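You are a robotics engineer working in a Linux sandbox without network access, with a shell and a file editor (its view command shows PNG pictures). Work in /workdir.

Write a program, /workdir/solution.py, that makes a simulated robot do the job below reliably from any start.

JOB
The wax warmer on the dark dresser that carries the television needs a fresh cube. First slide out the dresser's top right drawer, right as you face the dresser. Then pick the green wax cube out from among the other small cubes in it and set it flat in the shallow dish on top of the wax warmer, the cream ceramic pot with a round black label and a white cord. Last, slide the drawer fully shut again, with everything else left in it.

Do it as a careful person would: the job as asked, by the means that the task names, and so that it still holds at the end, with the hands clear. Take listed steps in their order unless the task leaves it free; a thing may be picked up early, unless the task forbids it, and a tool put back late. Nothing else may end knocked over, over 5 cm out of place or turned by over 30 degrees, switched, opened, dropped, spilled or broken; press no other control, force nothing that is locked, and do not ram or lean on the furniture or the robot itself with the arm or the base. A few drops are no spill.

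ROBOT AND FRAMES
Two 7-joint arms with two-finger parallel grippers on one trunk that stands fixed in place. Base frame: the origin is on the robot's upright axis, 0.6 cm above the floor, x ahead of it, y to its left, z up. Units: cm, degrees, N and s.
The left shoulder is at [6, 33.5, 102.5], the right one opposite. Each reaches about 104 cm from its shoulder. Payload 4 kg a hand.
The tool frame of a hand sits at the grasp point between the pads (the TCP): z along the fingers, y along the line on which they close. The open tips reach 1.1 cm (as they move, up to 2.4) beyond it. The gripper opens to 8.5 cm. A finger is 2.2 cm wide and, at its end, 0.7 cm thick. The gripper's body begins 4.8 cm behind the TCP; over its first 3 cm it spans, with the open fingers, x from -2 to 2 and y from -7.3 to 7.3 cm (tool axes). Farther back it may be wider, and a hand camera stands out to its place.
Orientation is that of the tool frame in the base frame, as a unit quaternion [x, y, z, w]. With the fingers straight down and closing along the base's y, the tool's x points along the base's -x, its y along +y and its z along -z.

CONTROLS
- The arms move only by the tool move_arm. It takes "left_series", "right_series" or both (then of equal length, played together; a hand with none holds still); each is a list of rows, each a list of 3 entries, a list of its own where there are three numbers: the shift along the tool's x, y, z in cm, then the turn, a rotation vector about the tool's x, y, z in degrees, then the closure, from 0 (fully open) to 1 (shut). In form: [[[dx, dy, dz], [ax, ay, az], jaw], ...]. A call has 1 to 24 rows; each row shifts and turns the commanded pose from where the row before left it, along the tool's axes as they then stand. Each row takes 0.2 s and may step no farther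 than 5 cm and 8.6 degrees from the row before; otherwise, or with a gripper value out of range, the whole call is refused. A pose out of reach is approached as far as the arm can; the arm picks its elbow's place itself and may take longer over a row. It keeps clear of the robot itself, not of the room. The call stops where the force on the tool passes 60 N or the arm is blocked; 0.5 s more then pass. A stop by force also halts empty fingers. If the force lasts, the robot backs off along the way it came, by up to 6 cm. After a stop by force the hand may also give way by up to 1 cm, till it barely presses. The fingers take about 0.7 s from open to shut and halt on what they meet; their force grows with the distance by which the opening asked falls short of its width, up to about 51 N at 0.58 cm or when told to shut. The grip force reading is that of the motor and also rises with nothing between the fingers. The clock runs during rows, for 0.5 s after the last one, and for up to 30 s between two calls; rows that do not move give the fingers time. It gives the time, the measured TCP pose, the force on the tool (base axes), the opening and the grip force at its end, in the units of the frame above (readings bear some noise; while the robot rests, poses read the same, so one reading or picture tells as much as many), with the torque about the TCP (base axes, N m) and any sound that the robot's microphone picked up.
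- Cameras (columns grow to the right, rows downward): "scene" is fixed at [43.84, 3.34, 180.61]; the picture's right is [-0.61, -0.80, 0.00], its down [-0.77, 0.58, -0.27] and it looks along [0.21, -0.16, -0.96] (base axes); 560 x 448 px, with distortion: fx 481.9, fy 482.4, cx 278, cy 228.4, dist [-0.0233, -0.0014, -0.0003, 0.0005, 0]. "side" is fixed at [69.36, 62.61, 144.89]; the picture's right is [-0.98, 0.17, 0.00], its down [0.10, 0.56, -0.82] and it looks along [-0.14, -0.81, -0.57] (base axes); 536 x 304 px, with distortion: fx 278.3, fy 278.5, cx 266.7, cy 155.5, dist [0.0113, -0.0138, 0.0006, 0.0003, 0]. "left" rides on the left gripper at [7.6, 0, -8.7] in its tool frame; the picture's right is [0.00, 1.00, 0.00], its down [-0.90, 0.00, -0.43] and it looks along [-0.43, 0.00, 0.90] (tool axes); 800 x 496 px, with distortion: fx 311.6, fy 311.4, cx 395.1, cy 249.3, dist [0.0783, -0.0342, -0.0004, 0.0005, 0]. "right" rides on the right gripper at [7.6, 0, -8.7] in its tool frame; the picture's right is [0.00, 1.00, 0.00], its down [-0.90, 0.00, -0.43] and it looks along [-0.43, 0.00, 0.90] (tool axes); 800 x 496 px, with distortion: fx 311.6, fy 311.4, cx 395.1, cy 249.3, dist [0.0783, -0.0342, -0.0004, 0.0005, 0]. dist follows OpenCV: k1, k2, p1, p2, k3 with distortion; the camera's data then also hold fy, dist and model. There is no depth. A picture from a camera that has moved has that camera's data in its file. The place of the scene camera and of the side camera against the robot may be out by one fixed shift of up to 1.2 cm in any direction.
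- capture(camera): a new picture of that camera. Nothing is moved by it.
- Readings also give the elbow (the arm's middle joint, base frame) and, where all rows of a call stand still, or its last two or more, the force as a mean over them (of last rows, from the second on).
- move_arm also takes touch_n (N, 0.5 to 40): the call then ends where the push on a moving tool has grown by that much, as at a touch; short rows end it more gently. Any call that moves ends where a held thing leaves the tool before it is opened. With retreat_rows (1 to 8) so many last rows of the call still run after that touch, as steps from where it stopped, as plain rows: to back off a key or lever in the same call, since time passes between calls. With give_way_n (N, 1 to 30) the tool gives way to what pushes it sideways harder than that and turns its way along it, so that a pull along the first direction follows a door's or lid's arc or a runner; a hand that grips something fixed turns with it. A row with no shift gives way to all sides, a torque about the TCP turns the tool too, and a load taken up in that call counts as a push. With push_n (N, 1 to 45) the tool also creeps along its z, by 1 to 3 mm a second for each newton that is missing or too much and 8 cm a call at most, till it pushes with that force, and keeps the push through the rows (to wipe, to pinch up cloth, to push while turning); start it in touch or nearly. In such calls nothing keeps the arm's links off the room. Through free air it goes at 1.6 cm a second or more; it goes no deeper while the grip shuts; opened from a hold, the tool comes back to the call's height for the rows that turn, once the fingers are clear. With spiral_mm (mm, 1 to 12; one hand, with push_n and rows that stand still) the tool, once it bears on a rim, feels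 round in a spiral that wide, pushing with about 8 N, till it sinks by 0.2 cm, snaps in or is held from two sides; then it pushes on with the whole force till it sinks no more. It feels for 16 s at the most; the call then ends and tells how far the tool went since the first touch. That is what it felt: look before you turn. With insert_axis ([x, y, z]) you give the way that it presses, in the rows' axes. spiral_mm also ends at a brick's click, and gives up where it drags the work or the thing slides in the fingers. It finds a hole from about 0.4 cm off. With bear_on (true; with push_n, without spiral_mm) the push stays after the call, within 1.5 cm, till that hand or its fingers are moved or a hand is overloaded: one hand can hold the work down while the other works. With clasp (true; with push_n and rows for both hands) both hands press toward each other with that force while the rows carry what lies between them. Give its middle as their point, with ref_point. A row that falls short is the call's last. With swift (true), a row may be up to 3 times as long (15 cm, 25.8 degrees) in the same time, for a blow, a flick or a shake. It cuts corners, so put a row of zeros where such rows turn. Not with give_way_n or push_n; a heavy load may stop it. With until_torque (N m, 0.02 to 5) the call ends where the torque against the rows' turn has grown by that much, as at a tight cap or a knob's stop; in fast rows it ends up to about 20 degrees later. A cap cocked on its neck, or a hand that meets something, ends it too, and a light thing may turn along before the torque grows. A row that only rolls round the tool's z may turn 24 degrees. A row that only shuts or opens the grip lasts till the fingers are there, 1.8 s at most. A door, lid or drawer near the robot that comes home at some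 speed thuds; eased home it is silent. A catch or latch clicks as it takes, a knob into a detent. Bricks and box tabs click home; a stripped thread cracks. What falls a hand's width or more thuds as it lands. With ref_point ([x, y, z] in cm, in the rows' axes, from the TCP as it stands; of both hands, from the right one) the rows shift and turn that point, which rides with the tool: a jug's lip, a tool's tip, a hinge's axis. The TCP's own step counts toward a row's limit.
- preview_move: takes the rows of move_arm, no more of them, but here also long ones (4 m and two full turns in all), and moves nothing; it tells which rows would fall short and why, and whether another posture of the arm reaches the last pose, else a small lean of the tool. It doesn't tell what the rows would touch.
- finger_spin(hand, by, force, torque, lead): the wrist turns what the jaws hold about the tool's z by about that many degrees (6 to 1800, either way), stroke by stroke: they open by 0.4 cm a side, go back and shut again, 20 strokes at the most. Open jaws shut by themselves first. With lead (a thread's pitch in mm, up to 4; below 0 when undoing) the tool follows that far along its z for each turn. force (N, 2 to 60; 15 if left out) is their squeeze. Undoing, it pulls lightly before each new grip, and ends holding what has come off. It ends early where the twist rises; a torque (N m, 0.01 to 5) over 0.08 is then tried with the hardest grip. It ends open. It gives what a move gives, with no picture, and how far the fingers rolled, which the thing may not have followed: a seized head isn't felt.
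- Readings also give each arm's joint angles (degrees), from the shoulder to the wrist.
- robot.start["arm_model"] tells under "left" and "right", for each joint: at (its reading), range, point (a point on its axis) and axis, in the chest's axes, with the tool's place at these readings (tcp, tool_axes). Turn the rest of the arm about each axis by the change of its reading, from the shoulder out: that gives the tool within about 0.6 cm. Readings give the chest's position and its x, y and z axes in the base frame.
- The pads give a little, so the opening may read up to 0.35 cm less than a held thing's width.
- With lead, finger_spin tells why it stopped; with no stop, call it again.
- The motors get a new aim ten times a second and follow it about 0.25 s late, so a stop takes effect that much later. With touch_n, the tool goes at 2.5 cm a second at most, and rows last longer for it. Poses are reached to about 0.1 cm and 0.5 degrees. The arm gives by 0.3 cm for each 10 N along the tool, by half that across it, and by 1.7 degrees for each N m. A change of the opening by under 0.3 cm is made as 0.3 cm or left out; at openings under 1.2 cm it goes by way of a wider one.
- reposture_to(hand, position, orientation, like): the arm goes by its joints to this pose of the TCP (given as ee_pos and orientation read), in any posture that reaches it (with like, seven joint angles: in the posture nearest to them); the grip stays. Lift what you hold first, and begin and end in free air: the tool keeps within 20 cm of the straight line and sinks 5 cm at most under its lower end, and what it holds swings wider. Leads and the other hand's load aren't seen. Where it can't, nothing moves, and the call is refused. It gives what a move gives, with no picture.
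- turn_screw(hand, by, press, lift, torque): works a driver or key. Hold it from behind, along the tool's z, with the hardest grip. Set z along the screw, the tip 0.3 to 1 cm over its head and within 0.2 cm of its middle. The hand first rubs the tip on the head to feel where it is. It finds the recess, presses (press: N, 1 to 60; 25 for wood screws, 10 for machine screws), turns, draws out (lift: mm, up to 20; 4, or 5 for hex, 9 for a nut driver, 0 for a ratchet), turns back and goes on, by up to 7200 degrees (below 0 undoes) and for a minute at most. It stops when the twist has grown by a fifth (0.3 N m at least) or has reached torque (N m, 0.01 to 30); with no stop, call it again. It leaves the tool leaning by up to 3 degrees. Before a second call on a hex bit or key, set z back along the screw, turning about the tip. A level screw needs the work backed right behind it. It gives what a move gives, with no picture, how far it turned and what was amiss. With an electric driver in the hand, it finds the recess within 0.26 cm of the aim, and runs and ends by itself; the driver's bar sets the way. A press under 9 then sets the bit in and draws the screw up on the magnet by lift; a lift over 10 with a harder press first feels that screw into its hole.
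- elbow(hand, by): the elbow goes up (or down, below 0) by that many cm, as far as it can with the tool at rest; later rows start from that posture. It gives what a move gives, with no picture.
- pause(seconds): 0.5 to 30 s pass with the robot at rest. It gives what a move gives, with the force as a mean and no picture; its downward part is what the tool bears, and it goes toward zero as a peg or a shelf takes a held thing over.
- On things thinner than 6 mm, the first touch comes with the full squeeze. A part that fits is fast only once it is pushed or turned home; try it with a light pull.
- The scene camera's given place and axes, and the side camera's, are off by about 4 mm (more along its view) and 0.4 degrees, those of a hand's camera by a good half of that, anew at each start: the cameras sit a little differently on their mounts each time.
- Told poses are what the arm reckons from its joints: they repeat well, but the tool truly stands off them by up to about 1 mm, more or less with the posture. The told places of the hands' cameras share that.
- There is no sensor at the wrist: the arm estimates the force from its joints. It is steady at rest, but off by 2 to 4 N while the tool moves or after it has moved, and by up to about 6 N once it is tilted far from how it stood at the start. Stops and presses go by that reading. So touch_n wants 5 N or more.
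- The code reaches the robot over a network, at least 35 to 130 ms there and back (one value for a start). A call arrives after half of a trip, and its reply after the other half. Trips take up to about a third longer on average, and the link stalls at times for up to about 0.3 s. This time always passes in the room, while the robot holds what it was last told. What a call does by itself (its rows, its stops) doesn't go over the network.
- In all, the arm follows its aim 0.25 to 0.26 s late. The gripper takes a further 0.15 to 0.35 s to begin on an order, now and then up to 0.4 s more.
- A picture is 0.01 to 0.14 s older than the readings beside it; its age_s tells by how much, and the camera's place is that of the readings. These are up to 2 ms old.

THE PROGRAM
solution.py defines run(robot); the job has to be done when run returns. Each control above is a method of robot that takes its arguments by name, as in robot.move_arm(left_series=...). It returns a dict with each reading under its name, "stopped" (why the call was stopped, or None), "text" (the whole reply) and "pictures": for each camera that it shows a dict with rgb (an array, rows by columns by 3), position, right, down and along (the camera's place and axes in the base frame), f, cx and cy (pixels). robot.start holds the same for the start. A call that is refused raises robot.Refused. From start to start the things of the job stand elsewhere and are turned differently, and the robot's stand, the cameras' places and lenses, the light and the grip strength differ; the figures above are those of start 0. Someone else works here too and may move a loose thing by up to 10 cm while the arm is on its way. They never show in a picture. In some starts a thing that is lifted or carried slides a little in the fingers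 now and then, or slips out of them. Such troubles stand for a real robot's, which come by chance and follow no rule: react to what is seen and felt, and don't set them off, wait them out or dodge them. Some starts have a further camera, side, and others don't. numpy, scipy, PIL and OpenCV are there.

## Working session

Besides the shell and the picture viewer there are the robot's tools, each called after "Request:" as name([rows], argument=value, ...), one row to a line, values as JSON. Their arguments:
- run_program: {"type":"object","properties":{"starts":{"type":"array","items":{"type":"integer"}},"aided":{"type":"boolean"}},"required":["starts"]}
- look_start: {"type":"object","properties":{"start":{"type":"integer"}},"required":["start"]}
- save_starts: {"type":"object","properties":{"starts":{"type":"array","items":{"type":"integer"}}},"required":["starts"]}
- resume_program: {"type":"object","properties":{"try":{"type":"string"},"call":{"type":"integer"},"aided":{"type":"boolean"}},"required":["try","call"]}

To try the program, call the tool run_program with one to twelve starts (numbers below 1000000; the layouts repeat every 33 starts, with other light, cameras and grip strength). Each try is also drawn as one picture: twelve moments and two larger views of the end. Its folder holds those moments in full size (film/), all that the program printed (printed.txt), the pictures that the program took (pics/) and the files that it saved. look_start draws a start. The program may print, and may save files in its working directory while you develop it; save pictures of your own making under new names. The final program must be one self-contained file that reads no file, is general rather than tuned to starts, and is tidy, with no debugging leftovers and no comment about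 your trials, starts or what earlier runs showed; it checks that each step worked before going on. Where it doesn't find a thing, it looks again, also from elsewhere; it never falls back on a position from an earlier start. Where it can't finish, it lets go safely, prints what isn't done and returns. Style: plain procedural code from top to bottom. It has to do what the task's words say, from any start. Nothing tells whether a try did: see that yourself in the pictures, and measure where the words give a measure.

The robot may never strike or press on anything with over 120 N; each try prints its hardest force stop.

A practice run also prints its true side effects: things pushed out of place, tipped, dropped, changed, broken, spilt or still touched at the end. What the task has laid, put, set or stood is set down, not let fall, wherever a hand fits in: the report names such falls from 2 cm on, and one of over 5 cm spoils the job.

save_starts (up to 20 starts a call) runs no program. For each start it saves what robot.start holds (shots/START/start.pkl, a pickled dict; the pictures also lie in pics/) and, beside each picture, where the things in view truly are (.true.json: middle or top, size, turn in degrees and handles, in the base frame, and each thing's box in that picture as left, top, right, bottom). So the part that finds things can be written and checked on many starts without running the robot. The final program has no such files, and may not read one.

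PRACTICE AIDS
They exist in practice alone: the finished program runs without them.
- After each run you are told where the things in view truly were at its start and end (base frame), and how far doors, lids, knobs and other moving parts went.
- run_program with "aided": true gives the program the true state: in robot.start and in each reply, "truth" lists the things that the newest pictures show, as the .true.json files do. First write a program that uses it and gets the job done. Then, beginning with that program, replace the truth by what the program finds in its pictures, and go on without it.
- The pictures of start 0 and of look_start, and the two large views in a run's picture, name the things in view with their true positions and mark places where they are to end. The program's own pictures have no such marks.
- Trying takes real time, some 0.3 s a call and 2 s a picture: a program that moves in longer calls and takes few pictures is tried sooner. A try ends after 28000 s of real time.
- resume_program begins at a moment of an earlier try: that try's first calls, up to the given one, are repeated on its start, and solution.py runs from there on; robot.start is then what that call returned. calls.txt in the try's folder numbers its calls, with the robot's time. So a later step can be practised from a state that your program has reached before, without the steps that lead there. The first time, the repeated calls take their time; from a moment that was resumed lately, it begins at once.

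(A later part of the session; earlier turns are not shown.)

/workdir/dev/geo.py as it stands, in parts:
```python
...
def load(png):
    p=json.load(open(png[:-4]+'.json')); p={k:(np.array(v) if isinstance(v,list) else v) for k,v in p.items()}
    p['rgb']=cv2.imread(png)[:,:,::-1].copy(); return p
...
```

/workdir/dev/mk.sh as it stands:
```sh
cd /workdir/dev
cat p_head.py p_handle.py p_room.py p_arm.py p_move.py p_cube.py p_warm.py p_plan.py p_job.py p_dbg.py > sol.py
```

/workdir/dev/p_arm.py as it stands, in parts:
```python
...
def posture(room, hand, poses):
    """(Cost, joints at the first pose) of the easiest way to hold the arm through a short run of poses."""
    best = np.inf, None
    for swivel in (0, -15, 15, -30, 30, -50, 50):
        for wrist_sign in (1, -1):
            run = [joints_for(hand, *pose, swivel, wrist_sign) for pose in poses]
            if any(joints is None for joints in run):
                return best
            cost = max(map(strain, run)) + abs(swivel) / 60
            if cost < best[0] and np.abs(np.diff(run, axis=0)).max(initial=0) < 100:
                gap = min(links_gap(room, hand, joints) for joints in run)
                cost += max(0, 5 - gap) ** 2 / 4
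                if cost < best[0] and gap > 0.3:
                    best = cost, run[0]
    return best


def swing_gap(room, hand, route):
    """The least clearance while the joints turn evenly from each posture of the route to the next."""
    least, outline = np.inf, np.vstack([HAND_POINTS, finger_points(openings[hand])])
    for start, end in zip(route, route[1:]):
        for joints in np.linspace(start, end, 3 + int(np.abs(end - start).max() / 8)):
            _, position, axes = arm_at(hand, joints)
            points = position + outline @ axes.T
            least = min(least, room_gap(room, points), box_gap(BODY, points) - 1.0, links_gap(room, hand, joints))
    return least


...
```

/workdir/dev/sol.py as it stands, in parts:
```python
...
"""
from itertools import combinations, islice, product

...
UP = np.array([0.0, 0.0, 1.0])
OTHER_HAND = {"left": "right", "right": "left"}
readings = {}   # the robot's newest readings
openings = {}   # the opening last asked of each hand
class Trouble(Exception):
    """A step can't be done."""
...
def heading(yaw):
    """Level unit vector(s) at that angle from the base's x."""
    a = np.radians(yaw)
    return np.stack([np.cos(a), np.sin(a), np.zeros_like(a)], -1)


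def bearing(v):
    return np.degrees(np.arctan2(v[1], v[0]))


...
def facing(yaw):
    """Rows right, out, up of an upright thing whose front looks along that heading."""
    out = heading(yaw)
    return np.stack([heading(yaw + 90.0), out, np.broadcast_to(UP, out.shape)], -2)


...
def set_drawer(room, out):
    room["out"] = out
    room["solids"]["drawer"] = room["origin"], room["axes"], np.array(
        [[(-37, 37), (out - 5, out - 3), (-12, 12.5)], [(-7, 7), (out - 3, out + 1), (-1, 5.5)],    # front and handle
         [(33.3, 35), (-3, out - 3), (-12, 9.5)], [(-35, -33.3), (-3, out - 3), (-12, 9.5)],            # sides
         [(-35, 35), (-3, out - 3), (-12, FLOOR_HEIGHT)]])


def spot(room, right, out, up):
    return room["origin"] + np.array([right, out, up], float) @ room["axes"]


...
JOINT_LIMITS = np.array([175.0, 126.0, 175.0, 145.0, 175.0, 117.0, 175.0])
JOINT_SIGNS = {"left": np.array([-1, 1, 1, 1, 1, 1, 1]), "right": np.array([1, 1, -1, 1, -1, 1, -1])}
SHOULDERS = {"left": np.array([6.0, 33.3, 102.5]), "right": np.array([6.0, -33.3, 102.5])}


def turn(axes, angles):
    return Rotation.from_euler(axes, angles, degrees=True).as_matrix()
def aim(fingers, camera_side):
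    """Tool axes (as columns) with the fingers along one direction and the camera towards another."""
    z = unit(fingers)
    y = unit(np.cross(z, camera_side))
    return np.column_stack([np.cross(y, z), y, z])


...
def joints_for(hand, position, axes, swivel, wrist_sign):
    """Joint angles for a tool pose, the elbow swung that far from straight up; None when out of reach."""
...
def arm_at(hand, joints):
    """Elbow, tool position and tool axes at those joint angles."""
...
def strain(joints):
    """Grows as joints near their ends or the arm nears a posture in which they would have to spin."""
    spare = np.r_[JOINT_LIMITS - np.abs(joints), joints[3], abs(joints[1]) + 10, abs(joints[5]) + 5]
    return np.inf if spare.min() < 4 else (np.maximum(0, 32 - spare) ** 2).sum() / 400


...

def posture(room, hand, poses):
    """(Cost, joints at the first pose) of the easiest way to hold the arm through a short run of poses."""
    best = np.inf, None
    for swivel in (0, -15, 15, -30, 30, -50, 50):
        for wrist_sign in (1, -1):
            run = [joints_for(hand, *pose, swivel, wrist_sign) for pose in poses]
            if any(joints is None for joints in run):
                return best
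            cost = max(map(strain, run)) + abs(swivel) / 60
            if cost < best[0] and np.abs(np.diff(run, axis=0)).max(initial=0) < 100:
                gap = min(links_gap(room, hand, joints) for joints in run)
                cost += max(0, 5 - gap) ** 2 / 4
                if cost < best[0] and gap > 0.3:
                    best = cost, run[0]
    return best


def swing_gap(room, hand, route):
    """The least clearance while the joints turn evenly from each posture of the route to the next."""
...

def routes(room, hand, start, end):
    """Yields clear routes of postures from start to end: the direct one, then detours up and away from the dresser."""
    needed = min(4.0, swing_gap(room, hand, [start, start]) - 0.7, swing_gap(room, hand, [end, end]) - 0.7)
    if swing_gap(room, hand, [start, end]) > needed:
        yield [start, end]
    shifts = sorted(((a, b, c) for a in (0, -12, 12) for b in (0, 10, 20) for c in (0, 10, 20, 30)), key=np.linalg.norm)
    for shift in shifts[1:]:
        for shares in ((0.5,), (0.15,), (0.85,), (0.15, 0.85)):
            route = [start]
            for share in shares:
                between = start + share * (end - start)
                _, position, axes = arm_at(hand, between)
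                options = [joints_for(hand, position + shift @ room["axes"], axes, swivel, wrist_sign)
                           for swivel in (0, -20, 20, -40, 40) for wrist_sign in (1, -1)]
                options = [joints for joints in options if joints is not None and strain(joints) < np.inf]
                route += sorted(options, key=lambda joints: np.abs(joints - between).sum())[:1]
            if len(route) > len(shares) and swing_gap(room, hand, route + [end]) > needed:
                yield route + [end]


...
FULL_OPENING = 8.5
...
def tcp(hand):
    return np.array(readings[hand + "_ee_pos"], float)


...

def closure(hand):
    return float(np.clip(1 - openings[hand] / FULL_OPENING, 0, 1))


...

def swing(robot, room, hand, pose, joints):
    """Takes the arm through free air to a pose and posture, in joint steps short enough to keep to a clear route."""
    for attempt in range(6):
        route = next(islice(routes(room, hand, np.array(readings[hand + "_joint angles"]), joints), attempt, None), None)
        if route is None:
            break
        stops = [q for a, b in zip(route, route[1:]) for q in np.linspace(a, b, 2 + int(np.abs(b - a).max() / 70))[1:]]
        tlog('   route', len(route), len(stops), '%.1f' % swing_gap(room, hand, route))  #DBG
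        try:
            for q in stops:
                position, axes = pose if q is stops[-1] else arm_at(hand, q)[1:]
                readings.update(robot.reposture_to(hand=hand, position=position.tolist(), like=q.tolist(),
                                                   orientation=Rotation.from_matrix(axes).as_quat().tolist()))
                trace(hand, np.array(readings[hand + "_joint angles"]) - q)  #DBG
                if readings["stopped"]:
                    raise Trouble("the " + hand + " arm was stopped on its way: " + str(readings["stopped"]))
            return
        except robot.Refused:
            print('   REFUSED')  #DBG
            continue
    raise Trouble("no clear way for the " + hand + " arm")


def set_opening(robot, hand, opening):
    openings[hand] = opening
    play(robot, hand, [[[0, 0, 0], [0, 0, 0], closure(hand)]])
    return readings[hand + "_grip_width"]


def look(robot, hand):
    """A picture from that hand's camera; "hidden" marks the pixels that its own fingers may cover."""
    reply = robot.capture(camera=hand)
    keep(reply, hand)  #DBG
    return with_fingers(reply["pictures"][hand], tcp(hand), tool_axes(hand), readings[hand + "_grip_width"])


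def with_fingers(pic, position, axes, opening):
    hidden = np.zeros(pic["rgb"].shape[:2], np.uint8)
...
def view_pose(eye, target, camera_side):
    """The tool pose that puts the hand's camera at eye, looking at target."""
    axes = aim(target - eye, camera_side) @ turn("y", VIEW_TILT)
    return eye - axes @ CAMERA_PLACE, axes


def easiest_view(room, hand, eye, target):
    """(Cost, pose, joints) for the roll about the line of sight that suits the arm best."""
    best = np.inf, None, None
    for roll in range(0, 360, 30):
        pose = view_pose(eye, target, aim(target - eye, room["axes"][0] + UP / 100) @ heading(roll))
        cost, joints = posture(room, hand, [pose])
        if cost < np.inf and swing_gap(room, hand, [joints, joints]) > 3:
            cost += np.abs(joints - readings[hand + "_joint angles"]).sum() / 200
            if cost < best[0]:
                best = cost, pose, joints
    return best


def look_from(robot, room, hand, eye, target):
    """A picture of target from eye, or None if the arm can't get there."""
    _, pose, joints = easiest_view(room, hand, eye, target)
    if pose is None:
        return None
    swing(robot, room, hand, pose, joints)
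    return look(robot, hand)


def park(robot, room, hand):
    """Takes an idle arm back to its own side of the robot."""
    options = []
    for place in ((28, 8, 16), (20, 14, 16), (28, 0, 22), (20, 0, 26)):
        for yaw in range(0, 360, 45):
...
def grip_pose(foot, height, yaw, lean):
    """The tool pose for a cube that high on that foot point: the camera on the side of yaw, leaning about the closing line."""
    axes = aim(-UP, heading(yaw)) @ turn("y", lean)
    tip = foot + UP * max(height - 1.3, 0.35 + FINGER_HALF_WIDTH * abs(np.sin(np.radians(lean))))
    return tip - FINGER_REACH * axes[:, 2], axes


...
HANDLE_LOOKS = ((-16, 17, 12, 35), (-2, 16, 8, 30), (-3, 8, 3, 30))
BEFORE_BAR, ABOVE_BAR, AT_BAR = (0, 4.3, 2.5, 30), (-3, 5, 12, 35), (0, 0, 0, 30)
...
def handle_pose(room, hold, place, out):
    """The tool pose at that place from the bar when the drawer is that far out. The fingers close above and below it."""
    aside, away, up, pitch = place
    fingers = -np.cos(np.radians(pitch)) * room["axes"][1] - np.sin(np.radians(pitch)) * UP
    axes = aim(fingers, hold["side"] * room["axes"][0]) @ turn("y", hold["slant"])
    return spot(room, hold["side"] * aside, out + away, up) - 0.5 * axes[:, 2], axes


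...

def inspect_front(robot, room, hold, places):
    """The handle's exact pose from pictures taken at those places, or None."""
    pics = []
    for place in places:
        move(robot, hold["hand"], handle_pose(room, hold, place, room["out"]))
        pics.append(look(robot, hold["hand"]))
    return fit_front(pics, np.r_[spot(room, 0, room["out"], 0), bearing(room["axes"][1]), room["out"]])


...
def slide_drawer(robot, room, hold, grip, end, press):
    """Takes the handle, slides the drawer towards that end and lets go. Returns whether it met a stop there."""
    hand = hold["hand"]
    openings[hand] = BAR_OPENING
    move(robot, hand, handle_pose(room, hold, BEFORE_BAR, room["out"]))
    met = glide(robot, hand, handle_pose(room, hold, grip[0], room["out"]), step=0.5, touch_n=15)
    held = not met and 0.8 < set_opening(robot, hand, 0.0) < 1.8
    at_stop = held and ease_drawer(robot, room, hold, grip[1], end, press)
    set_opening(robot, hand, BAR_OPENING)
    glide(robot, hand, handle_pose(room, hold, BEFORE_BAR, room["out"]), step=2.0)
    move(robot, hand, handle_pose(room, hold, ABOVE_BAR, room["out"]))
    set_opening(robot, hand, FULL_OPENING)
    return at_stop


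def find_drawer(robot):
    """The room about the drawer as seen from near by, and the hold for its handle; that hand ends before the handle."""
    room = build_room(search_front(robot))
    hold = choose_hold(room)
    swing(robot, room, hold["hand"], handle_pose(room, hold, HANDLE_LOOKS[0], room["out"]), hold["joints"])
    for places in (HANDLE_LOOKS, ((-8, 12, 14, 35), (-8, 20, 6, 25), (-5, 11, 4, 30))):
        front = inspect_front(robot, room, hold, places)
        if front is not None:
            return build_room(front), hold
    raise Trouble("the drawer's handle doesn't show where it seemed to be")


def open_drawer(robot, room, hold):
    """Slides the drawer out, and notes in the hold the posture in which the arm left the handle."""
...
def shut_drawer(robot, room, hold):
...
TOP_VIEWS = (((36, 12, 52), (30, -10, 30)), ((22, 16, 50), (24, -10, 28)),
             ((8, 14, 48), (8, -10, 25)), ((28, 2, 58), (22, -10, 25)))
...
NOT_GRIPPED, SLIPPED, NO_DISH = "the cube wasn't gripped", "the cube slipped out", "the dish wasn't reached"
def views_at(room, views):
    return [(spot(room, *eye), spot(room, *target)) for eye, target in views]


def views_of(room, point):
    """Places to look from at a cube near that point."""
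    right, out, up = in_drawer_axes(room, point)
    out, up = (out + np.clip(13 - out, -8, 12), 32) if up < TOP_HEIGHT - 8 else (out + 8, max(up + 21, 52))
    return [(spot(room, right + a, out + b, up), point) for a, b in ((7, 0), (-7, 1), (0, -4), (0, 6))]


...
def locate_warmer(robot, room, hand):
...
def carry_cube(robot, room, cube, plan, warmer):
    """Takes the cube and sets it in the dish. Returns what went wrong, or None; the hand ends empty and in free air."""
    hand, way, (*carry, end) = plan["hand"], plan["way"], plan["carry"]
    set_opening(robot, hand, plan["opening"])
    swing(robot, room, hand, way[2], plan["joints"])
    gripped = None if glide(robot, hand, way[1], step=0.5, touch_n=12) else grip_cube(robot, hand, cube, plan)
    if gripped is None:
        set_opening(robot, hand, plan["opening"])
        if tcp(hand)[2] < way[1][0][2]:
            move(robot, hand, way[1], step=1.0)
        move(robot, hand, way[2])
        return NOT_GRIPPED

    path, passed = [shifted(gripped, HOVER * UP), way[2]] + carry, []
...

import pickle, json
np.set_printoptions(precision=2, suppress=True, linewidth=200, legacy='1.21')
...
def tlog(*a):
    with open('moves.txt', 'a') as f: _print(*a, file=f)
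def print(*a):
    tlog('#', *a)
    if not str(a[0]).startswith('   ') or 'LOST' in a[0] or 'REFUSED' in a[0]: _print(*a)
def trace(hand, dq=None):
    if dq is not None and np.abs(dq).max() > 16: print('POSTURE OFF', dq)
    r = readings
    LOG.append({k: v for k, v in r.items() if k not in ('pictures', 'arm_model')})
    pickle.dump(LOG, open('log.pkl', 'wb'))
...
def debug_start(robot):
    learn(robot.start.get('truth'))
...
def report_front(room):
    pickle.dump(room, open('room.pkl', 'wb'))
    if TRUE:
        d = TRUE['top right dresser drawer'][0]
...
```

```bash
cd /workdir/runs; grep -B14 -A16 'Not done' 023_start4/moves.txt | cut -c1-170; grep -n -i 'refus' 023_start4/calls.txt | head; grep -l REFUSED */moves.txt; grep -c 'POSTURE OFF' 018*/moves.txt 022*/moves.txt 023*/moves.txt | grep -v ':0'
```

```text
  272.2 right [49.83 11.96 88.17] F [0.1, -1.2, 1.0] w 2.48 97.4 J [53.3, 62.9, 51.7, 48.5, 120.0, -96.9, 129.6] None []
  274.1 right [51.16  8.43 95.97] F [-0.9, -0.7, -0.3] w 2.48 97.6 J [61.1, 50.6, 62.8, 69.2, 116.6, -87.7, 102.3] None []
  276.0 right [ 52.7    5.13 101.04] F [-0.9, -0.6, -0.6] w 2.48 97.8 J [71.5, 45.6, 76.3, 78.8, 117.4, -80.0, 66.3] None []
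  277.8 right [ 52.16   4.2  105.24] F [0.8, 0.9, 0.4] w 2.48 98.3 J [82.8, 50.4, 93.2, 76.5, 121.8, -82.1, 20.5] None []
  279.7 right [ 56.37  -0.47 109.09] F [0.2, 0.2, 0.4] w 2.48 98.1 J [72.7, 55.4, 99.0, 58.5, 125.5, -95.8, -23.3] None []
  282.2 right [ 63.65 -16.4  108.81] F [-0.7, 0.7, 1.6] w 2.48 98.0 J [57.9, 52.5, 97.0, 65.2, 124.3, -90.1, -4.3] None []
   picture 27
#    dish 0.71 0.71
  286.3 right [ 63.62 -16.36 104.42] F [0.2, -0.4, 1.9] w 2.48 97.2 J [60.1, 55.3, 95.9, 72.1, 123.3, -84.5, -2.0] stopped in row 17 (right hand): the force on the tool c
#    feel stopped in row 17 (right hand): the force on the tool changed by as much as was asked; the commanded pose now lies on the row's line, as far along as the tool g
  287.6 right [ 63.62 -16.37 104.42] F [0.8, -0.7, 1.0] w 4.03 0.1 J [60.1, 55.3, 95.9, 72.1, 123.3, -84.5, -2.0] None []
  289.4 right [ 63.67 -16.5  109.42] F [-0.3, -1.7, 0.9] w 4.03 0.0 J [57.8, 51.8, 96.3, 64.2, 125.8, -90.2, -5.0] None []
  291.3 right [ 56.31  -0.39 109.14] F [0.6, 0.5, -0.6] w 4.03 0.2 J [72.6, 55.5, 99.1, 58.0, 125.6, -96.1, -23.5] None []
  292.7 right [ 56.31  -0.39 109.16] F [0.3, -0.5, -0.5] w 8.51 0.1 J [72.6, 55.4, 99.0, 58.0, 125.6, -96.1, -23.4] None []
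# Not done: setting the green cube in the dish; no clear way for the right arm
   route 3 4 5.3
#    REFUSED
   route 4 5 5.3
  301.5 right [ 50.51  19.92 125.69] F [-0.7, 0.4, 1.1] w 8.51 0.0 J [95.5, 32.5, 66.1, 60.9, 167.8, -52.6, -66.8] None []
  304.9 right [ 47.67  19.72 155.95] F [0.5, -2.5, 1.1] w 8.51 0.0 J [116.3, 28.9, 94.1, 71.3, 120.7, -5.0, -56.8] None []
  308.2 right [ 45.83 -21.44 163.52] F [2.5, -1.2, 0.2] w 8.51 0.0 J [140.2, 24.8, 124.2, 82.0, 79.8, 44.1, -51.6] None []
#    REFUSED
   route 3 3 5.3
  311.7 right [ 40.09 -44.68 140.15] F [-0.2, -1.0, -1.1] w 8.51 0.1 J [126.4, 26.2, 137.2, 87.8, 35.5, 66.0, -30.1] None []
  314.4 right [ 28.86 -38.71 120.52] F [-0.1, -0.8, 0.8] w 8.51 0.0 J [111.7, 25.9, 143.9, 92.3, -2.3, 96.0, -11.9] None []
  316.5 right [ 33.99 -41.33 118.55] F [1.4, 0.1, 0.1] w 8.51 0.1 J [82.2, 12.6, 120.4, 84.9, -11.3, 101.5, -8.3] None []
  317.4 left [ 34.03  41.26 118.5 ] F [0.6, 1.0, 0.5] w 8.48 0.1 J [-110.9, 5.3, -99.9, 81.8, 5.4, 99.3, -78.3] None []
   route 2 2 4.9
  320.8 left [ 45.25  32.91 111.08] F [-0.1, -1.9, -1.0] w 8.48 0.1 J [-70.4, 28.8, -42.8, 101.4, -45.3, 81.0, -86.7] None []
  324.2 left [52.35 38.55 79.81] F [2.6, -1.7, -0.4] w 8.48 0.0 J [-34.3, 51.3, 7.2, 124.1, -96.0, 60.1, -96.7] None []
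   picture 28
017_start17/moves.txt
023_start4/moves.txt
```

```bash
cd /workdir/dev; python3 - <<'E'
s=open('p_arm.py').read()
s=s.replace('''def posture(room, hand, poses):''','''def posture(room, hand, poses, wrist_signs=(1, -1)):''')
s=s.replace('''        for wrist_sign in (1, -1):
            run =''','''        for wrist_sign in wrist_signs:
            run =''')
s=s.replace('''SHOULDERS = {"left": np.array([6.0, 33.3, 102.5]), "right": np.array([6.0, -33.3, 102.5])}
''','''SHOULDERS = {"left": np.array([6.0, 33.3, 102.5]), "right": np.array([6.0, -33.3, 102.5])}
REST_PLACES = {hand: SHOULDERS[hand] + np.array([(28, 8, 16), (20, 14, 16), (28, 0, 22), (20, 0, 26)]) * [1, side, 1]
               for hand, side in (("left", 1), ("right", -1))}
''')
old=s[s.index('def routes('):]
new='''def detours(room, hand, start, end):
    """Yields postures to pass between two others: up and away from the dresser, or with the wrist turned at a rest place."""
    for shift in sorted(product((0, -12, 12), (0, 10, 20), (0, 10, 20)), key=np.linalg.norm)[1:]:
        for shares in ((0.5,), (0.15,), (0.85,), (0.15, 0.85)):
            stops = []
            for share in shares:
                between = start + share * (end - start)
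                _, position, axes = arm_at(hand, between)
                options = [joints_for(hand, position + shift @ room["axes"], axes, swivel, wrist_sign)
                           for swivel in (0, -20, 20, -40, 40) for wrist_sign in (1, -1)]
                options = [joints for joints in options if joints is not None and strain(joints) < np.inf]
                stops += sorted(options, key=lambda joints: np.abs(joints - between).sum())[:1]
            if len(stops) == len(shares):
                yield stops
    for place, swivel in product(REST_PLACES[hand], (0, -30, 30)):
        arm = joints_for(hand, place, aim(-UP, heading(0.0)), swivel, 1)[:4]
        if np.all(np.abs(arm) < JOINT_LIMITS[:4] - 5):
            yield [np.r_[arm, start[4:]], np.r_[arm, end[4:]]]


def routes(room, hand, start, end):
    """Yields clear routes of postures from start to end, the direct one first."""
    needed = min(4.0, swing_gap(room, hand, [start, start]) - 0.7, swing_gap(room, hand, [end, end]) - 0.7)
    for stops in chain([[]], detours(room, hand, start, end)):
        if swing_gap(room, hand, [start, *stops, end]) > needed:
            yield [start, *stops, end]
'''
s=s.replace(old,new)
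open('p_arm.py','w').write(s)
s=open('p_head.py').read()
s=s.replace("from itertools import combinations","from itertools import chain, combinations")
open('p_head.py','w').write(s)

s=open('p_move.py').read()
old=s[s.index('def swing('):s.index('def set_opening(')]
new='''def swing(robot, room, hand, pose, joints):
    """Takes the arm to a pose and posture, in joint steps short enough to keep to a clear route. Returns whether it could."""
    for attempt in range(6):
        route = next(islice(routes(room, hand, joint_angles(hand), joints), attempt // 2, None), None)
        if route is None:
            break
        stride = 45 if attempt % 2 else 70
        stops = [q for a, b in zip(route, route[1:]) for q in np.linspace(a, b, 2 + int(np.abs(b - a).max() / stride))[1:]]
        tlog('   route', len(route), len(stops), '%.1f' % swing_gap(room, hand, route))  #DBG
        try:
            for q in stops:
                position, axes = pose if q is stops[-1] else arm_at(hand, q)[1:]
                readings.update(robot.reposture_to(hand=hand, position=position.tolist(), like=q.tolist(),
                                                   orientation=Rotation.from_matrix(axes).as_quat().tolist()))
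                trace(hand, np.array(readings[hand + "_joint angles"]) - q)  #DBG
                if readings["stopped"]:
                    raise Trouble("the " + hand + " arm was stopped on its way: " + str(readings["stopped"]))
            return True
        except robot.Refused:
            print('   REFUSED', joint_angles(hand), q, str(sys.exc_info()[1])[:200])  #DBG
            continue
    return False


def swing_to_any(robot, room, hand, poses, clearance):
    """Takes the arm to whichever of the poses comes easiest to it. Returns whether it could."""
    here, options = joint_angles(hand), []
    for pose, wrist_sign in product(poses, (1, -1)):
        cost, joints = posture(room, hand, [pose], [wrist_sign])
        if cost < np.inf and swing_gap(room, hand, [joints, joints]) > clearance:
            wrist_flips = joints[5] * here[5] < 0
            options.append((cost + np.abs(joints - here).sum() / 200 + 0.5 * wrist_flips, pose, joints))
    options.sort(key=lambda option: option[0])
    return any(swing(robot, room, hand, pose, joints) for _, pose, joints in options[:3])


'''
s=s.replace(old,new)
old=s[s.index('def easiest_view('):]
new='''def look_from(robot, room, hand, eye, target):
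    """A picture of target from eye, at any roll about the line of sight, or None if the arm can't get there."""
    across = aim(target - eye, room["axes"][0] + UP / 100)
    poses = [view_pose(eye, target, across @ heading(roll)) for roll in range(0, 360, 30)]
    return look(robot, hand) if swing_to_any(robot, room, hand, poses, 3.0) else None


def park(robot, room, hand):
    """Takes an idle arm back to its own side of the robot. Wherever it stays, the other arm keeps clear of it."""
    for place in REST_PLACES[hand]:
        if swing_to_any(robot, room, hand, [(place, aim(-UP, heading(yaw))) for yaw in range(0, 360, 45)], 5.0):
            return
'''
s=s.replace(old,new)
s=s.replace('''def closure(hand):''','''def joint_angles(hand):
    return np.array(readings[hand + "_joint angles"], float)


def closure(hand):''')
open('p_move.py','w').write(s)

s=open('p_job.py').read()
s=s.replace('''    swing(robot, room, hold["hand"], handle_pose(room, hold, HANDLE_LOOKS[0], room["out"]), hold["joints"])
''','''    go_before_handle(robot, room, hold, HANDLE_LOOKS[0])
''')
s=s.replace('''    set_opening(robot, hand, FULL_OPENING)
    swing(robot, room, hand, handle_pose(room, hold, ABOVE_BAR, room["out"]), hold["joints"])
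''','''    set_opening(robot, hand, FULL_OPENING)
    go_before_handle(robot, room, hold, ABOVE_BAR)
''')
s=s.replace('''def inspect_front(''','''def go_before_handle(robot, room, hold, place):
    if not swing(robot, room, hold["hand"], handle_pose(room, hold, place, room["out"]), hold["joints"]):
        raise Trouble("there is no clear way to the drawer's handle")


def inspect_front(''')
s=s.replace('''    swing(robot, room, hand, way[2], plan["joints"])
''','''    if not swing(robot, room, hand, way[2], plan["joints"]):
        return NOT_GRIPPED
''')
open('p_job.py','w').write(s)
s=open('p_dbg.py').read()
open('p_dbg.py','w').write(s.replace('import pickle, json','import pickle, json, sys'))
E
sh mk.sh
cat > t32.py <<'E'
import sys,glob,pickle,time,numpy as np,collections
from multiprocessing import Pool
import sol as S
S.tlog=lambda *a:None
def one(r):
    room=pickle.load(open(r+'/room.pkl','rb')); L=pickle.load(open(r+'/log.pkl','rb'))
    S.set_drawer(room,28.9); w=np.r_[S.spot(room,30.7,-11.8,34.1),S.bearing(room['axes'][1])-78]
    room['solids']['warmer']=w[:3],S.facing(S.bearing(room['axes'][1])+12),S.WARMER
    S.openings.update(left=8.5,right=8.5); rng=np.random.default_rng(1); res=[]
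    for hand in ('right','left'):
        o=S.OTHER_HAND[hand]
        S.readings[o+'_joint angles']=S.joints_for(o,S.REST_PLACES[o][0],S.aim(-S.UP,S.heading(0.)),0,1)
        P={1:[],-1:[]}
        for i in range(400):
            pose=S.grip_pose(S.spot(room,rng.uniform(8,31),rng.uniform(4,20),rng.choice([18,38.5])),1.8,rng.uniform(0,360),rng.uniform(-35,35)); sg=rng.choice([1,-1])
            if len(P[sg])>=6: continue
            c,q=S.posture(room,hand,[pose],[sg])
            if c<4 and S.swing_gap(room,hand,[q,q])>2: P[sg].append(q)
        A=P[1]+P[-1]
        for k in range(12):
            if len(A)<2: break
            i,j=rng.choice(len(A),2,replace=False); t=time.process_time(); R=next(S.routes(room,hand,A[i],A[j]),None)
            kind='none' if R is None else 'direct' if len(R)==2 else 'rest' if len(R)==4 and np.allclose(R[1][:4],R[2][:4]) else 'shift'
            res.append((hand,bool(A[i][5]*A[j][5]<0),kind,time.process_time()-t,r,A[i],A[j]))
    return res
if __name__=='__main__':
    res=sum(Pool(6).map(one,sorted(glob.glob('/workdir/runs/018_*'))),[])
    for k,v in sorted(collections.Counter(x[:3] for x in res).items()): print(k,v,'%.1f'%max(x[3] for x in res if x[:3]==k))
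    pickle.dump(res,open('routes.pkl','wb'))
E
nproc; time python3 t32.py
```

```text
2
('left', False, 'direct') 54 0.1
('left', False, 'shift') 30 0.8
('left', True, 'direct') 19 0.0
('left', True, 'shift') 41 2.0
('right', False, 'direct') 68 0.1
('right', False, 'none') 1 4.8
('right', False, 'rest') 2 3.3
('right', False, 'shift') 37 3.4
('right', True, 'direct') 18 0.0
('right', True, 'none') 1 2.7
('right', True, 'rest') 1 2.5
('right', True, 'shift') 16 1.3
real	0m50.055s
user	1m26.244s
sys	0m0.229s
```

```bash
cd /workdir/dev; cat > t33.py <<'E'
import pickle,numpy as np, sol as S
res=pickle.load(open('routes.pkl','rb'))
cases=[x for x in res if x[2]=='none']
for hand,_,_,_,r,a,b in cases:
    room=pickle.load(open(r+'/room.pkl','rb')); S.set_drawer(room,28.9)
    room['solids']['warmer']=S.spot(room,30.7,-11.8,34.1),S.facing(S.bearing(room['axes'][1])+12),S.WARMER
    S.openings.update(left=8.5,right=8.5);o='left'
    S.readings[o+'_joint angles']=S.joints_for(o,S.REST_PLACES[o][0],S.aim(-S.UP,S.heading(0.)),0,1)
    print(r,a,b,S.swing_gap(room,hand,[a,a]),S.swing_gap(room,hand,[b,b]))
    for st in list(S.detours(room,hand,a,b))[-8:]:
        R=[a,*st,b]; print(st[0][:4],[round(S.swing_gap(room,hand,R[i:i+2]),1) for i in range(len(R)-1)])
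E
python3 t33.py
```

```text
/workdir/runs/018_start37 [  39.42   30.08   25.49   66.81  146.77  -74.67 -116.25] [  20.52   49.17  -39.53   73.06 -148.81  -68.45    6.85] 9.690127483696807 6.038942151452139
[ 70.12  16.43 111.38  83.51] [0.9, 2.9, -5.9]
[-102.01   16.43 -111.38   83.51] [5.4, 4.0, -2.3]
[ 70.89  17.95 131.59  88.99] [-1.2, 3.4, -9.4]
[-140.88   17.95 -131.59   88.99] [0.7, 4.4, -6.5]
[ 84.32  14.46 110.75  71.6 ] [8.1, 11.8, -3.3]
[ -84.32   14.46 -110.75   71.6 ] [9.2, 12.3, -0.1]
[114.44  15.59 141.99  70.31] [8.9, 14.7, -2.6]
[-114.44   15.59 -141.99   70.31] [8.9, 1.7, 0.3]
/workdir/runs/018_start43 [ 54.45  52.68  33.69  25.48 140.64 -88.1   34.66] [  58.26   61.18   16.79   41.03  -21.67   67.46 -150.21] 8.507702428039304 4.170608615926279
[ 70.12  16.43 111.38  83.51] [6.6, 13.2, -0.2]
[-102.01   16.43 -111.38   83.51] [1.0, 15.6, -1.4]
[ 70.89  17.95 131.59  88.99] [4.8, 18.7, -1.4]
[-140.88   17.95 -131.59   88.99] [-1.6, 18.7, -4.3]
[ 84.32  14.46 110.75  71.6 ] [8.5, 17.9, 1.6]
[ -84.32   14.46 -110.75   71.6 ] [3.7, 16.9, -0.5]
[114.44  15.59 141.99  70.31] [8.5, 25.9, 2.9]
[-114.44   15.59 -141.99   70.31] [2.4, 11.1, -1.4]
```

```bash
cd /workdir/dev; cat sol.py > ../solution.py; cat >> ../solution.py <<'E'

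def run(robot):
    readings.update(robot.start)
    openings.update(left=FULL_OPENING, right=FULL_OPENING)
    debug_start(robot)
    room, hold = find_drawer(robot)
    report_front(room)
    open_drawer(robot, room, hold)
    park(robot, room, "left")
    locate_warmer(robot, room, "right")
    rng = np.random.default_rng(int(abs(robot.start["left_ee_pos"][0]) * 100))
    for hand, n in (("right", 5), ("left", 2)):
        while n:
            pose = grip_pose(spot(room, rng.uniform(8, 31), rng.uniform(4, 20), rng.choice([18, 38.5])), 1.8, rng.uniform(0, 360), rng.uniform(-35, 35))
            c, q = posture(room, hand, [pose], [-1])
            if c < 4 and swing_gap(room, hand, [q, q]) > 2:
                n -= 1
                ok = swing(robot, room, hand, pose, q)
                pic = look_from(robot, room, hand, *views_at(room, TOP_VIEWS)[0]) if hand == "right" else None
                j = joint_angles(hand)
                park(robot, room, hand)
                print('FLIP', hand, ok, pic is not None, j[4:6], tcp(hand))
    shut_drawer(robot, room, hold)
E
```

```text
(no output)
```

Request:
run_program(starts=[4,17,15], aided=true)

```text
start 4: the program ran to its end; ended at 307 s after 114 calls; force stops 0; side effects: none; picture: runs/024_start4/film.png
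truly, at the start (base frame, cm): top right dresser drawer middle [87.1, 4.3, 66.1], slid to 2.67 (shut 0.0, open 28.9); wax cube middle [70.7, -17.3, 60.6], turned -51.0 degrees; wax warmer dish top [64.5, -16.8, 101.3], turned -120.0 degrees; wax warmer middle [63.3, -19.0, 96.1], turned -120.0 degrees; wax warmer switch middle [65.6, -10.9, 93.1], turned to -12.0 degrees (shut -12.0, open 12.0)
truly, at the end (base frame, cm): top right dresser drawer middle [89.0, 2.5, 66.1], slid to -0.0 (shut 0.0, open 28.9); wax warmer dish top [64.5, -16.8, 101.3], turned -120.0 degrees; trinket dish middle [111.7, 42.3, 90.0], turned -132.0 degrees
truly, parts that move: top right dresser drawer slides from 0 (shut) to 289 (open) mm: 26.7 at the start, -0 to 287.4 on the way, -0 at the end; wax warmer switch turns from -12 (shut) to 12 (open) degrees: -12 at the start, -12 to -12 on the way, -12 at the end; middle right dresser drawer slides from 0 (shut) to 289 (open) mm: 0 at the start, 0 to 0 on the way, 0 at the end; television power button slides from 0 (shut) to 2 (open) mm: -0 at the start, -0 to -0 on the way, -0 at the end
FLIP right True True [-145.9  -86.4] [ 33.99 -41.33 118.53]
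FLIP right True True [-146.5  -86.1] [ 33.99 -41.32 118.48]
FLIP right True True [-123.4  -86.4] [ 33.93 -41.33 118.53]
FLIP right True True [-146.3  -86.2] [ 33.98 -41.32 118.48]
FLIP right True True [-146.4  -86.4] [ 33.95 -41.34 118.44]
FLIP left True False [-147.   -68.7] [ 34.03  41.31 118.49]
   REFUSED [-61.1  27.2 -82.9  86.5 -94.6 -87.4 -37.8] [-43.35  27.5  -67.08  94.05 -35.04 -74.38 -55.85] it found no way there; nothing moved
POSTURE OFF [-89.3  -60.35 -30.52  -1.64 152.11  94.05 152.57]
FLIP left True False [137.6 -27.1] [ 34.   41.3 118.5]

start 17: the program ran to its end; ended at 366 s after 132 calls; force stops 0; side effects: none; picture: runs/024_start17/film.png
truly, at the start (base frame, cm): top right dresser drawer middle [84.4, -4.1, 66.6], slid to 3.56 (shut 0.0, open 28.9); wax cube middle [63.8, -17.4, 61.1], turned -44.0 degrees; wax warmer dish top [60.6, -23.7, 101.8], turned -125.0 degrees; wax warmer middle [59.2, -25.7, 96.6], turned -125.0 degrees; wax warmer switch middle [62.2, -17.9, 93.6], turned to -12.0 degrees (shut -12.0, open 12.0)
truly, at the end (base frame, cm): top right dresser drawer middle [86.8, -6.7, 66.6], slid to -0.0 (shut 0.0, open 28.9); wax warmer dish top [60.6, -23.7, 101.8], turned -125.0 degrees; trinket dish middle [113.0, 30.9, 90.6], turned -137.0 degrees
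truly, parts that move: top right dresser drawer slides from 0 (shut) to 289 (open) mm: 35.6 at the start, -0 to 288.6 on the way, -0 at the end; wax warmer switch turns from -12 (shut) to 12 (open) degrees: -12 at the start, -12 to -12 on the way, -12 at the end; middle right dresser drawer slides from 0 (shut) to 289 (open) mm: 0 at the start, 0 to 0 on the way, 0 at the end; television power button slides from 0 (shut) to 2 (open) mm: -0 at the start, -0 to -0 on the way, -0 at the end
FLIP right True True [-146.4  -85.5] [ 26.   -47.27 118.47]
FLIP right False True [-141.9  -92.2] [ 26.01 -47.26 118.51]
   REFUSED [110.2  28.6 156.2  98.8  14.8  81.1   6.1] [101.32  32.2  110.33  96.87  72.73  23.66 -27.36] it found no way there; nothing moved
FLIP right True True [-125.1  -87.5] [ 26.   -47.36 118.48]
FLIP right True True [-141.4  -92.3] [ 25.96 -47.32 118.49]
FLIP right False True [-141.4  -92.4] [ 26.   -47.31 118.49]
FLIP left True False [153.7 -90.7] [ 33.98  41.33 118.52]
   REFUSED [ 62.1  25.   98.7  89.  100.1 -90.4 -39.8] [ 55.8   30.47  73.38  89.95  35.86 -77.34  -1.73] it found no way there; nothing moved
FLIP left True False [-139.4  -31.2] [ 33.99  41.27 118.54]

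start 15: the program ran to its end; ended at 333 s after 136 calls; force stops 0; side effects: none; picture: runs/024_start15/film.png
truly, at the start (base frame, cm): top right dresser drawer middle [90.5, -16.7, 65.1], slid to 0.0 (shut 0.0, open 28.9); wax warmer dish top [63.8, -33.0, 100.3], turned -126.0 degrees; wax warmer middle [62.4, -35.0, 95.1], turned -126.0 degrees; wax warmer switch middle [65.6, -27.3, 92.1], turned to -12.0 degrees (shut -12.0, open 12.0); television power button middle [76.5, -33.8, 99.3], slid to -0.0 (shut 0.0, open 0.2)
truly, at the end (base frame, cm): top right dresser drawer middle [90.5, -16.7, 65.1], slid to -0.0 (shut 0.0, open 28.9); wax warmer dish top [63.8, -33.0, 100.3], turned -126.0 degrees; wax warmer middle [62.4, -35.0, 95.1], turned -126.0 degrees; trinket dish middle [117.7, 20.1, 89.1], turned -138.0 degrees; wax warmer switch middle [65.6, -27.3, 92.1], turned to -12.0 degrees (shut -12.0, open 12.0)
truly, parts that move: top right dresser drawer slides from 0 (shut) to 289 (open) mm: 0 at the start, 0 to 288.6 on the way, -0 at the end; wax warmer switch turns from -12 (shut) to 12 (open) degrees: -12 at the start, -12 to -12 on the way, -12 at the end; television power button slides from 0 (shut) to 2 (open) mm: -0 at the start, -0 to -0 on the way, -0 at the end; middle right dresser drawer slides from 0 (shut) to 289 (open) mm: 0 at the start, 0 to 0 on the way, 0 at the end
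FLIP right True True [141.7 -45.5] [ 34.   -41.26 118.52]
   REFUSED [  42.6   20.3   87.2   71.5  114.8 -108.9  -91.1] [ 20.35  21.06  46.41  75.67  57.68 -98.46 -78.79] it found no way there; nothing moved
POSTURE OFF [-29.33  -5.65 -43.45  -0.14  13.72  12.04   2.25]
FLIP right True True [-128.   -80.5] [ 33.96 -41.3  118.55]
   REFUSED [-49.3  21.  -55.   58.7 -71.1 -98.5 -67.8] [-28.59  29.89 -39.52  54.31  -9.51 -96.11 -56.79] it found no way there; nothing moved
   REFUSED [-49.3  21.  -55.   58.7 -71.1 -98.5 -67.8] [ -32.04   24.79  -36.67   60.63  -36.57 -100.02  -55.58] it found no way there; nothing moved
   REFUSED [-49.3  21.  -55.   58.7 -71.1 -98.5 -67.8] [-22.4   31.7  -28.63  55.76  -9.71 -94.67 -50.6 ] it found no way there; nothing moved
   REFUSED [-49.3  21.  -55.   58.7 -71.1 -98.5 -67.8] [-33.16  27.42 -39.18  56.94 -34.26 -96.2  -57.48] it found no way there; nothing moved
   REFUSED [ -42.9   17.5  -49.2   70.2  -42.8 -106.4  -60.5] [ -19.68   28.84  -27.07   64.42    9.58 -100.65  -45.34] it found no way there; nothing moved
FLIP right True True [-133.9  -84. ] [ 34.03 -41.33 118.52]
FLIP right True True [-140.8  -82.1] [ 33.99 -41.26 118.47]
   REFUSED [ -49.6   20.6  -56.6   60.   -73.2 -100.5   44. ] [ -28.84   29.44  -40.86   55.99  -13.64 -100.55   68.62] it found no way there; nothing moved
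FLIP right True True [39.2 81.9] [ 33.97 -41.3  118.54]
FLIP left True False [101.5 -25.4] [ 34.03  41.29 118.52]
   REFUSED [ 60.8  29.2  89.2  77.5 100.9 -99.6 -75.8] [ 53.56  40.55  59.47  66.86  35.15 -96.96 -71.11] it found no way there; nothing moved
   REFUSED [ 56.7  30.6  63.3  72.6  65.  -93.6 -71.1] [ 54.02  40.36  48.38  64.93  18.01 -93.45 -69.64] it found no way there; nothing moved
   REFUSED [ 56.7  30.6  63.3  72.6  65.  -93.6 -71.1] [ 48.85  31.44  31.65  77.4   16.46 -97.25 -68.9 ] it found no way there; nothing moved
FLIP left True False [-146.   -80.9] [ 33.98  41.31 118.45]
```

```bash
cd /workdir/dev; cp sol.py ../solution.py
```

```text
(no output)
```

```bash
cd /workdir/dev; for r in ../runs/01[3-8]_* ../runs/02[23]_*; do grep -B2 '#    gripped' $r/moves.txt | grep ' J \[' | sed 's/.* J \[\([^]]*\)\].*/\1/' | awk -F, -v r=$r '$6<0{print r, $0}'; done
python3 - <<'E'
import sol as S, numpy as np
for h,q in (('left',[-43.35,27.5,-67.08,94.05,-35.04,-74.38,-55.85]),('left',[-61.1,27.2,-82.9,86.5,-94.6,-87.4,-37.8]),('right',[101.32,32.2,110.33,96.87,72.73,23.66,-27.36]),('right',[110.2,28.6,156.2,98.8,14.8,81.1,6.1]),('right',[20.35,21.06,46.41,75.67,57.68,-98.46,-78.79]),('right',[-49.3,21,-55,58.7,-71.1,-98.5,-67.8]),('right',[-42.9,17.5,-49.2,70.2,-42.8,-106.4,-60.5]),('left',[56.7,30.6,63.3,72.6,65,-93.6,-71.1]),('left',[54.02,40.36,48.38,64.93,18.01,-93.45,-69.64])):
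    print(h,S.arm_at(h,q)[1])
E
grep -h position ../runs/024_*/pics/000_scene.json | cut -c1-200; grep -B3 -A2 'POSTURE OFF' ../runs/024_start4/moves.txt | cut -c1-170;  grep -B3 -A1 'REFUSED .110' ../runs/024_start17/moves.txt | cut -c1-170; python3 -c "
import json,glob
for f in sorted(glob.glob('/workdir/runs/024_*/pics/000_s*e.json')): print(f[14:],json.load(open(f))['position'])"
```

```text
../runs/015_start16 52.9, 80.7, 46.0, 62.4, 100.5, -61.7, 106.8
../runs/016_start3 29.2, 76.9, -29.5, 61.7, -120.7, -60.7, 52.7
../runs/016_start9 30.9, 72.9, -26.7, 79.0, -99.7, -44.9, 61.9
../runs/017_start17 46.8, 73.4, 29.3, 73.3, 127.0, -67.9, 162.1
../runs/022_start49 52.9, 80.8, 45.7, 61.8, 100.4, -61.5, 106.7
../runs/022_start49 52.6, 81.0, 45.6, 61.6, 100.8, -61.6, 106.7
../runs/023_start25 52.8, 69.0, 30.4, 100.7, 58.6, -15.3, -98.1
../runs/023_start4 53.1, 83.0, 46.9, 53.1, 110.8, -76.9, 140.5
../runs/023_start9 31.4, 73.4, -27.2, 77.3, -101.5, -47.1, 60.7
left [ 69.53  50.05 144.25]
left [ 55.35  63.04 123.66]
right [ 58.11 -33.15 145.81]
right [ 19.53 -54.29 124.1 ]
right [ 56.75 -12.38 150.63]
right [ 40.16 -76.22 150.57]
right [ 36.71 -65.48 162.21]
left [ 48.23 -14.56 138.77]
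left [ 47.87 -17.01 153.65]
{"position": [62.64, 26.05, 177.18], "right": [-0.9422, 0.3352, 0.0], "down": [0.3005, 0.8446, -0.4431], "along": [-0.1485, -0.4175, -0.8965], "f": 455.4, "cx": 278.0, "cy": 228.4, "fy": 455.9, "dist"
{"position": [46.09, 17.65, 181.5], "right": [-0.9715, -0.237, 0.0], "down": [-0.228, 0.9344, -0.2739], "along": [0.0649, -0.2661, -0.9618], "f": 414.0, "cx": 278.0, "cy": 228.4, "fy": 414.4, "dist": 
{"position": [95.63, 78.23, 118.57], "right": [-0.8263, 0.5632, 0.0], "down": [0.1682, 0.2467, -0.9544], "along": [-0.5375, -0.7886, -0.2986], "f": 421.6, "cx": 278.0, "cy": 228.4, "fy": 422.0, "dist"
  225.7 left [ 53.92  62.16 124.23] F [-0.8, -2.1, 0.8] w 8.51 0.0 J [-61.1, 27.2, -82.9, 86.5, -94.6, -87.4, -37.8] None []
#    REFUSED [-61.1  27.2 -82.9  86.5 -94.6 -87.4 -37.8] [-43.35  27.5  -67.08  94.05 -35.04 -74.38 -55.85] it found no way there; nothing moved
   route 2 6 5.4
# POSTURE OFF [-89.3  -60.35 -30.52  -1.64 152.11  94.05 152.57]
  236.4 left [ 66.35  59.1  138.  ] F [-1.5, -2.2, 1.1] w 8.51 0.0 J [-136.9, -33.2, -99.6, 89.1, 96.9, 17.0, 102.8] None []
  245.5 left [ 73.37  38.73 146.07] F [0.2, -4.2, 2.1] w 8.51 0.0 J [-33.0, 28.1, -53.2, 93.7, -14.6, -66.1, -62.8] None []
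# FLIP right False True [-141.9  -92.2] [ 26.01 -47.26 118.51]
   route 4 4 4.5
  135.4 right [ 21.63 -52.71 123.89] F [-1.3, -3.6, -1.2] w 8.53 0.0 J [110.2, 28.6, 156.2, 98.8, 14.8, 81.1, 6.1] None []
#    REFUSED [110.2  28.6 156.2  98.8  14.8  81.1   6.1] [101.32  32.2  110.33  96.87  72.73  23.66 -27.36] it found no way there; nothing moved
   route 3 5 4.6
024_start15/pics/000_scene.json [62.64, 26.05, 177.18]
024_start15/pics/000_side.json [109.08, 79.76, 222.47]
024_start17/pics/000_scene.json [46.09, 17.65, 181.5]
024_start17/pics/000_side.json [59.23, 68.62, 149.37]
024_start4/pics/000_scene.json [95.63, 78.23, 118.57]
024_start4/pics/000_side.json [67.15, 106.59, 163.7]
```

```bash
cd /workdir/dev; python3 - <<'E'
s=open('p_arm.py').read()
s=s.replace('''            cost = max(map(strain, run)) + abs(swivel) / 60
''','''            turned_over = wrist_sign < 0 and poses[0][1][2, 2] < -0.7
            cost = max(map(strain, run)) + abs(swivel) / 60 + 2 * turned_over
''')
old=s[s.index('    for place, swivel in product(REST_PLACES'):s.index('def routes(')]
new='''    for place, swivel in product(REST_PLACES[hand], (0, -30, 30)):
        rest = joints_for(hand, place, aim(-UP, heading(0.0)), swivel, 1)
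        rest[6] = (start[6] + end[6]) / 2
        if strain(rest) < np.inf:
            yield [rest]
            yield [np.r_[rest[:4], start[4:]], np.r_[rest[:4], end[4:]]]
            yield [np.r_[rest[:4], start[4:]], rest, np.r_[rest[:4], end[4:]]]


'''
s=s.replace(old,new)
s=s.replace('''    """The least clearance while the joints turn evenly from each posture of the route to the next."""''',
'''    """The least clearance while the joints turn evenly from each posture to the next; none if the hand comes to point up."""''')
s=s.replace('''            _, position, axes = arm_at(hand, joints)
            points = position + outline @ axes.T
''','''            _, position, axes = arm_at(hand, joints)
            if axes[2, 2] > 0.35:
                return -np.inf
            points = position + outline @ axes.T
''')
s=s.replace("or with the wrist turned at a rest place","or by way of a rest place")
open('p_arm.py','w').write(s)
s=open('p_move.py').read()
s=s.replace('''            wrist_flips = joints[5] * here[5] < 0
''','').replace(" + 0.5 * wrist_flips","")
open('p_move.py','w').write(s)
E
sh mk.sh; sed -i 's/if c<4 and/if c<5 and/; s/Pool(6)/Pool(2)/' t32.py; sed -i "s/bool(A\[i\]\[5\]\*A\[j\]\[5\]<0)/int(A[i][5]<0)+int(A[j][5]<0)/" t32.py; time python3 t32.py
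```

```text
('left', 0, 'direct') 21 0.0
('left', 0, 'shift') 15 0.1
('left', 1, 'direct') 19 0.0
('left', 1, 'shift') 41 1.7
('left', 2, 'direct') 28 0.0
('left', 2, 'shift') 20 1.9
('right', 0, 'direct') 55 0.0
('right', 0, 'shift') 17 0.1
('right', 1, 'direct') 18 0.0
('right', 1, 'none') 1 2.6
('right', 1, 'shift') 17 1.7
('right', 2, 'direct') 10 0.0
('right', 2, 'none') 25 2.4
('right', 2, 'shift') 1 0.8
real	1m4.570s
user	1m59.950s
sys	0m0.089s
```

```bash
cd /workdir/dev; cat > t34.py <<'E'
import sys,glob,pickle,time,numpy as np,collections
from multiprocessing import Pool
import sol as S
S.tlog=lambda *a:None
def one(r):
    room=pickle.load(open(r+'/room.pkl','rb'))
    S.set_drawer(room,28.9)
    room['solids']['warmer']=S.spot(room,30.7,-11.8,34.1),S.facing(S.bearing(room['axes'][1])+12),S.WARMER
    S.openings.update(left=8.5,right=8.5); rng=np.random.default_rng(int(r[-2:])); res=[]
    rest={h:S.joints_for(h,S.REST_PLACES[h][0],S.aim(-S.UP,S.heading(0.)),0,1) for h in S.OTHER_HAND}
    log=[]
    def swing(robot,room,hand,pose,joints):
        R=next(S.routes(room,hand,S.joint_angles(hand),joints),None)
        kind='N' if R is None else 'd' if len(R)==2 else 'R' if any(np.allclose(R[1][[1,3]],S.joints_for(hand,p,S.aim(-S.UP,S.heading(0.)),sw,1)[[1,3]]) for p in S.REST_PLACES[hand] for sw in (0,30)) else 's'
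        log.append(kind+('-' if joints[5]<0 else ''))
        if R is not None: S.readings[hand+'_joint angles']=joints
        return R is not None
    S.swing=swing; S.look=lambda *a:1
    S.readings['left_joint angles']=rest['left']; n=0
    for i in range(600):
        pose=S.grip_pose(S.spot(room,rng.choice([23.7,30.7]),4,38.5),1.8,rng.uniform(0,360),rng.uniform(-35,35))
        c,q=S.posture(room,'right',[pose],[-1])
        if c<5 and S.swing_gap(room,'right',[q,q])>2:
            n+=1; log.clear(); S.readings['right_joint angles']=q
            for v in S.views_at(room,S.TOP_VIEWS[:2])+S.views_of(room,S.spot(room,30.7,-11.8,35))[:2]:
                log.append('|' if S.look_from(None,room,'right',*v) else 'X')
            S.park(None,room,'right'); res.append(r[-7:]+' '+''.join(log))
            if n==2: break
    return res
if __name__=='__main__':
    print('\n'.join(sum(Pool(2).map(one,sorted(glob.glob('/workdir/runs/018_*'))),[])))
E
time python3 t34.py
```

```text
start33 d|d|d|d|d
start33 d-|d-|d|d|d
start34 d-|d-|d-|d|s
start34 d|d|d|d|s
start35 d-|d-|d|d|s
start35 d|d|d|d|s
start36 N-N-d|d|d|d|d
start36 d-|d-|d|d|d
start37 s|d|d|d|s
start37 N-N-s|d|d|d|s
start38 d|d|d|d|d
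start38 d|d|d|d|d
start39 d-|d-|d-|d|s
start39 d|d|d|d|s
start40 d|d|d|d|s
start40 d-|d-|d|d|s
start41 s|d|d|d|d
start41 d-|d-|d|d|d
start42 s|d|d|d|s
start42 d-|d-|d-|d|s
start43 d-|R|d|Xs
start43 d|d|d|Xs
start44 d-|d-|d-|d|s
start44 d|d|d|d|s
real	0m14.670s
user	0m26.661s
sys	0m0.112s
```

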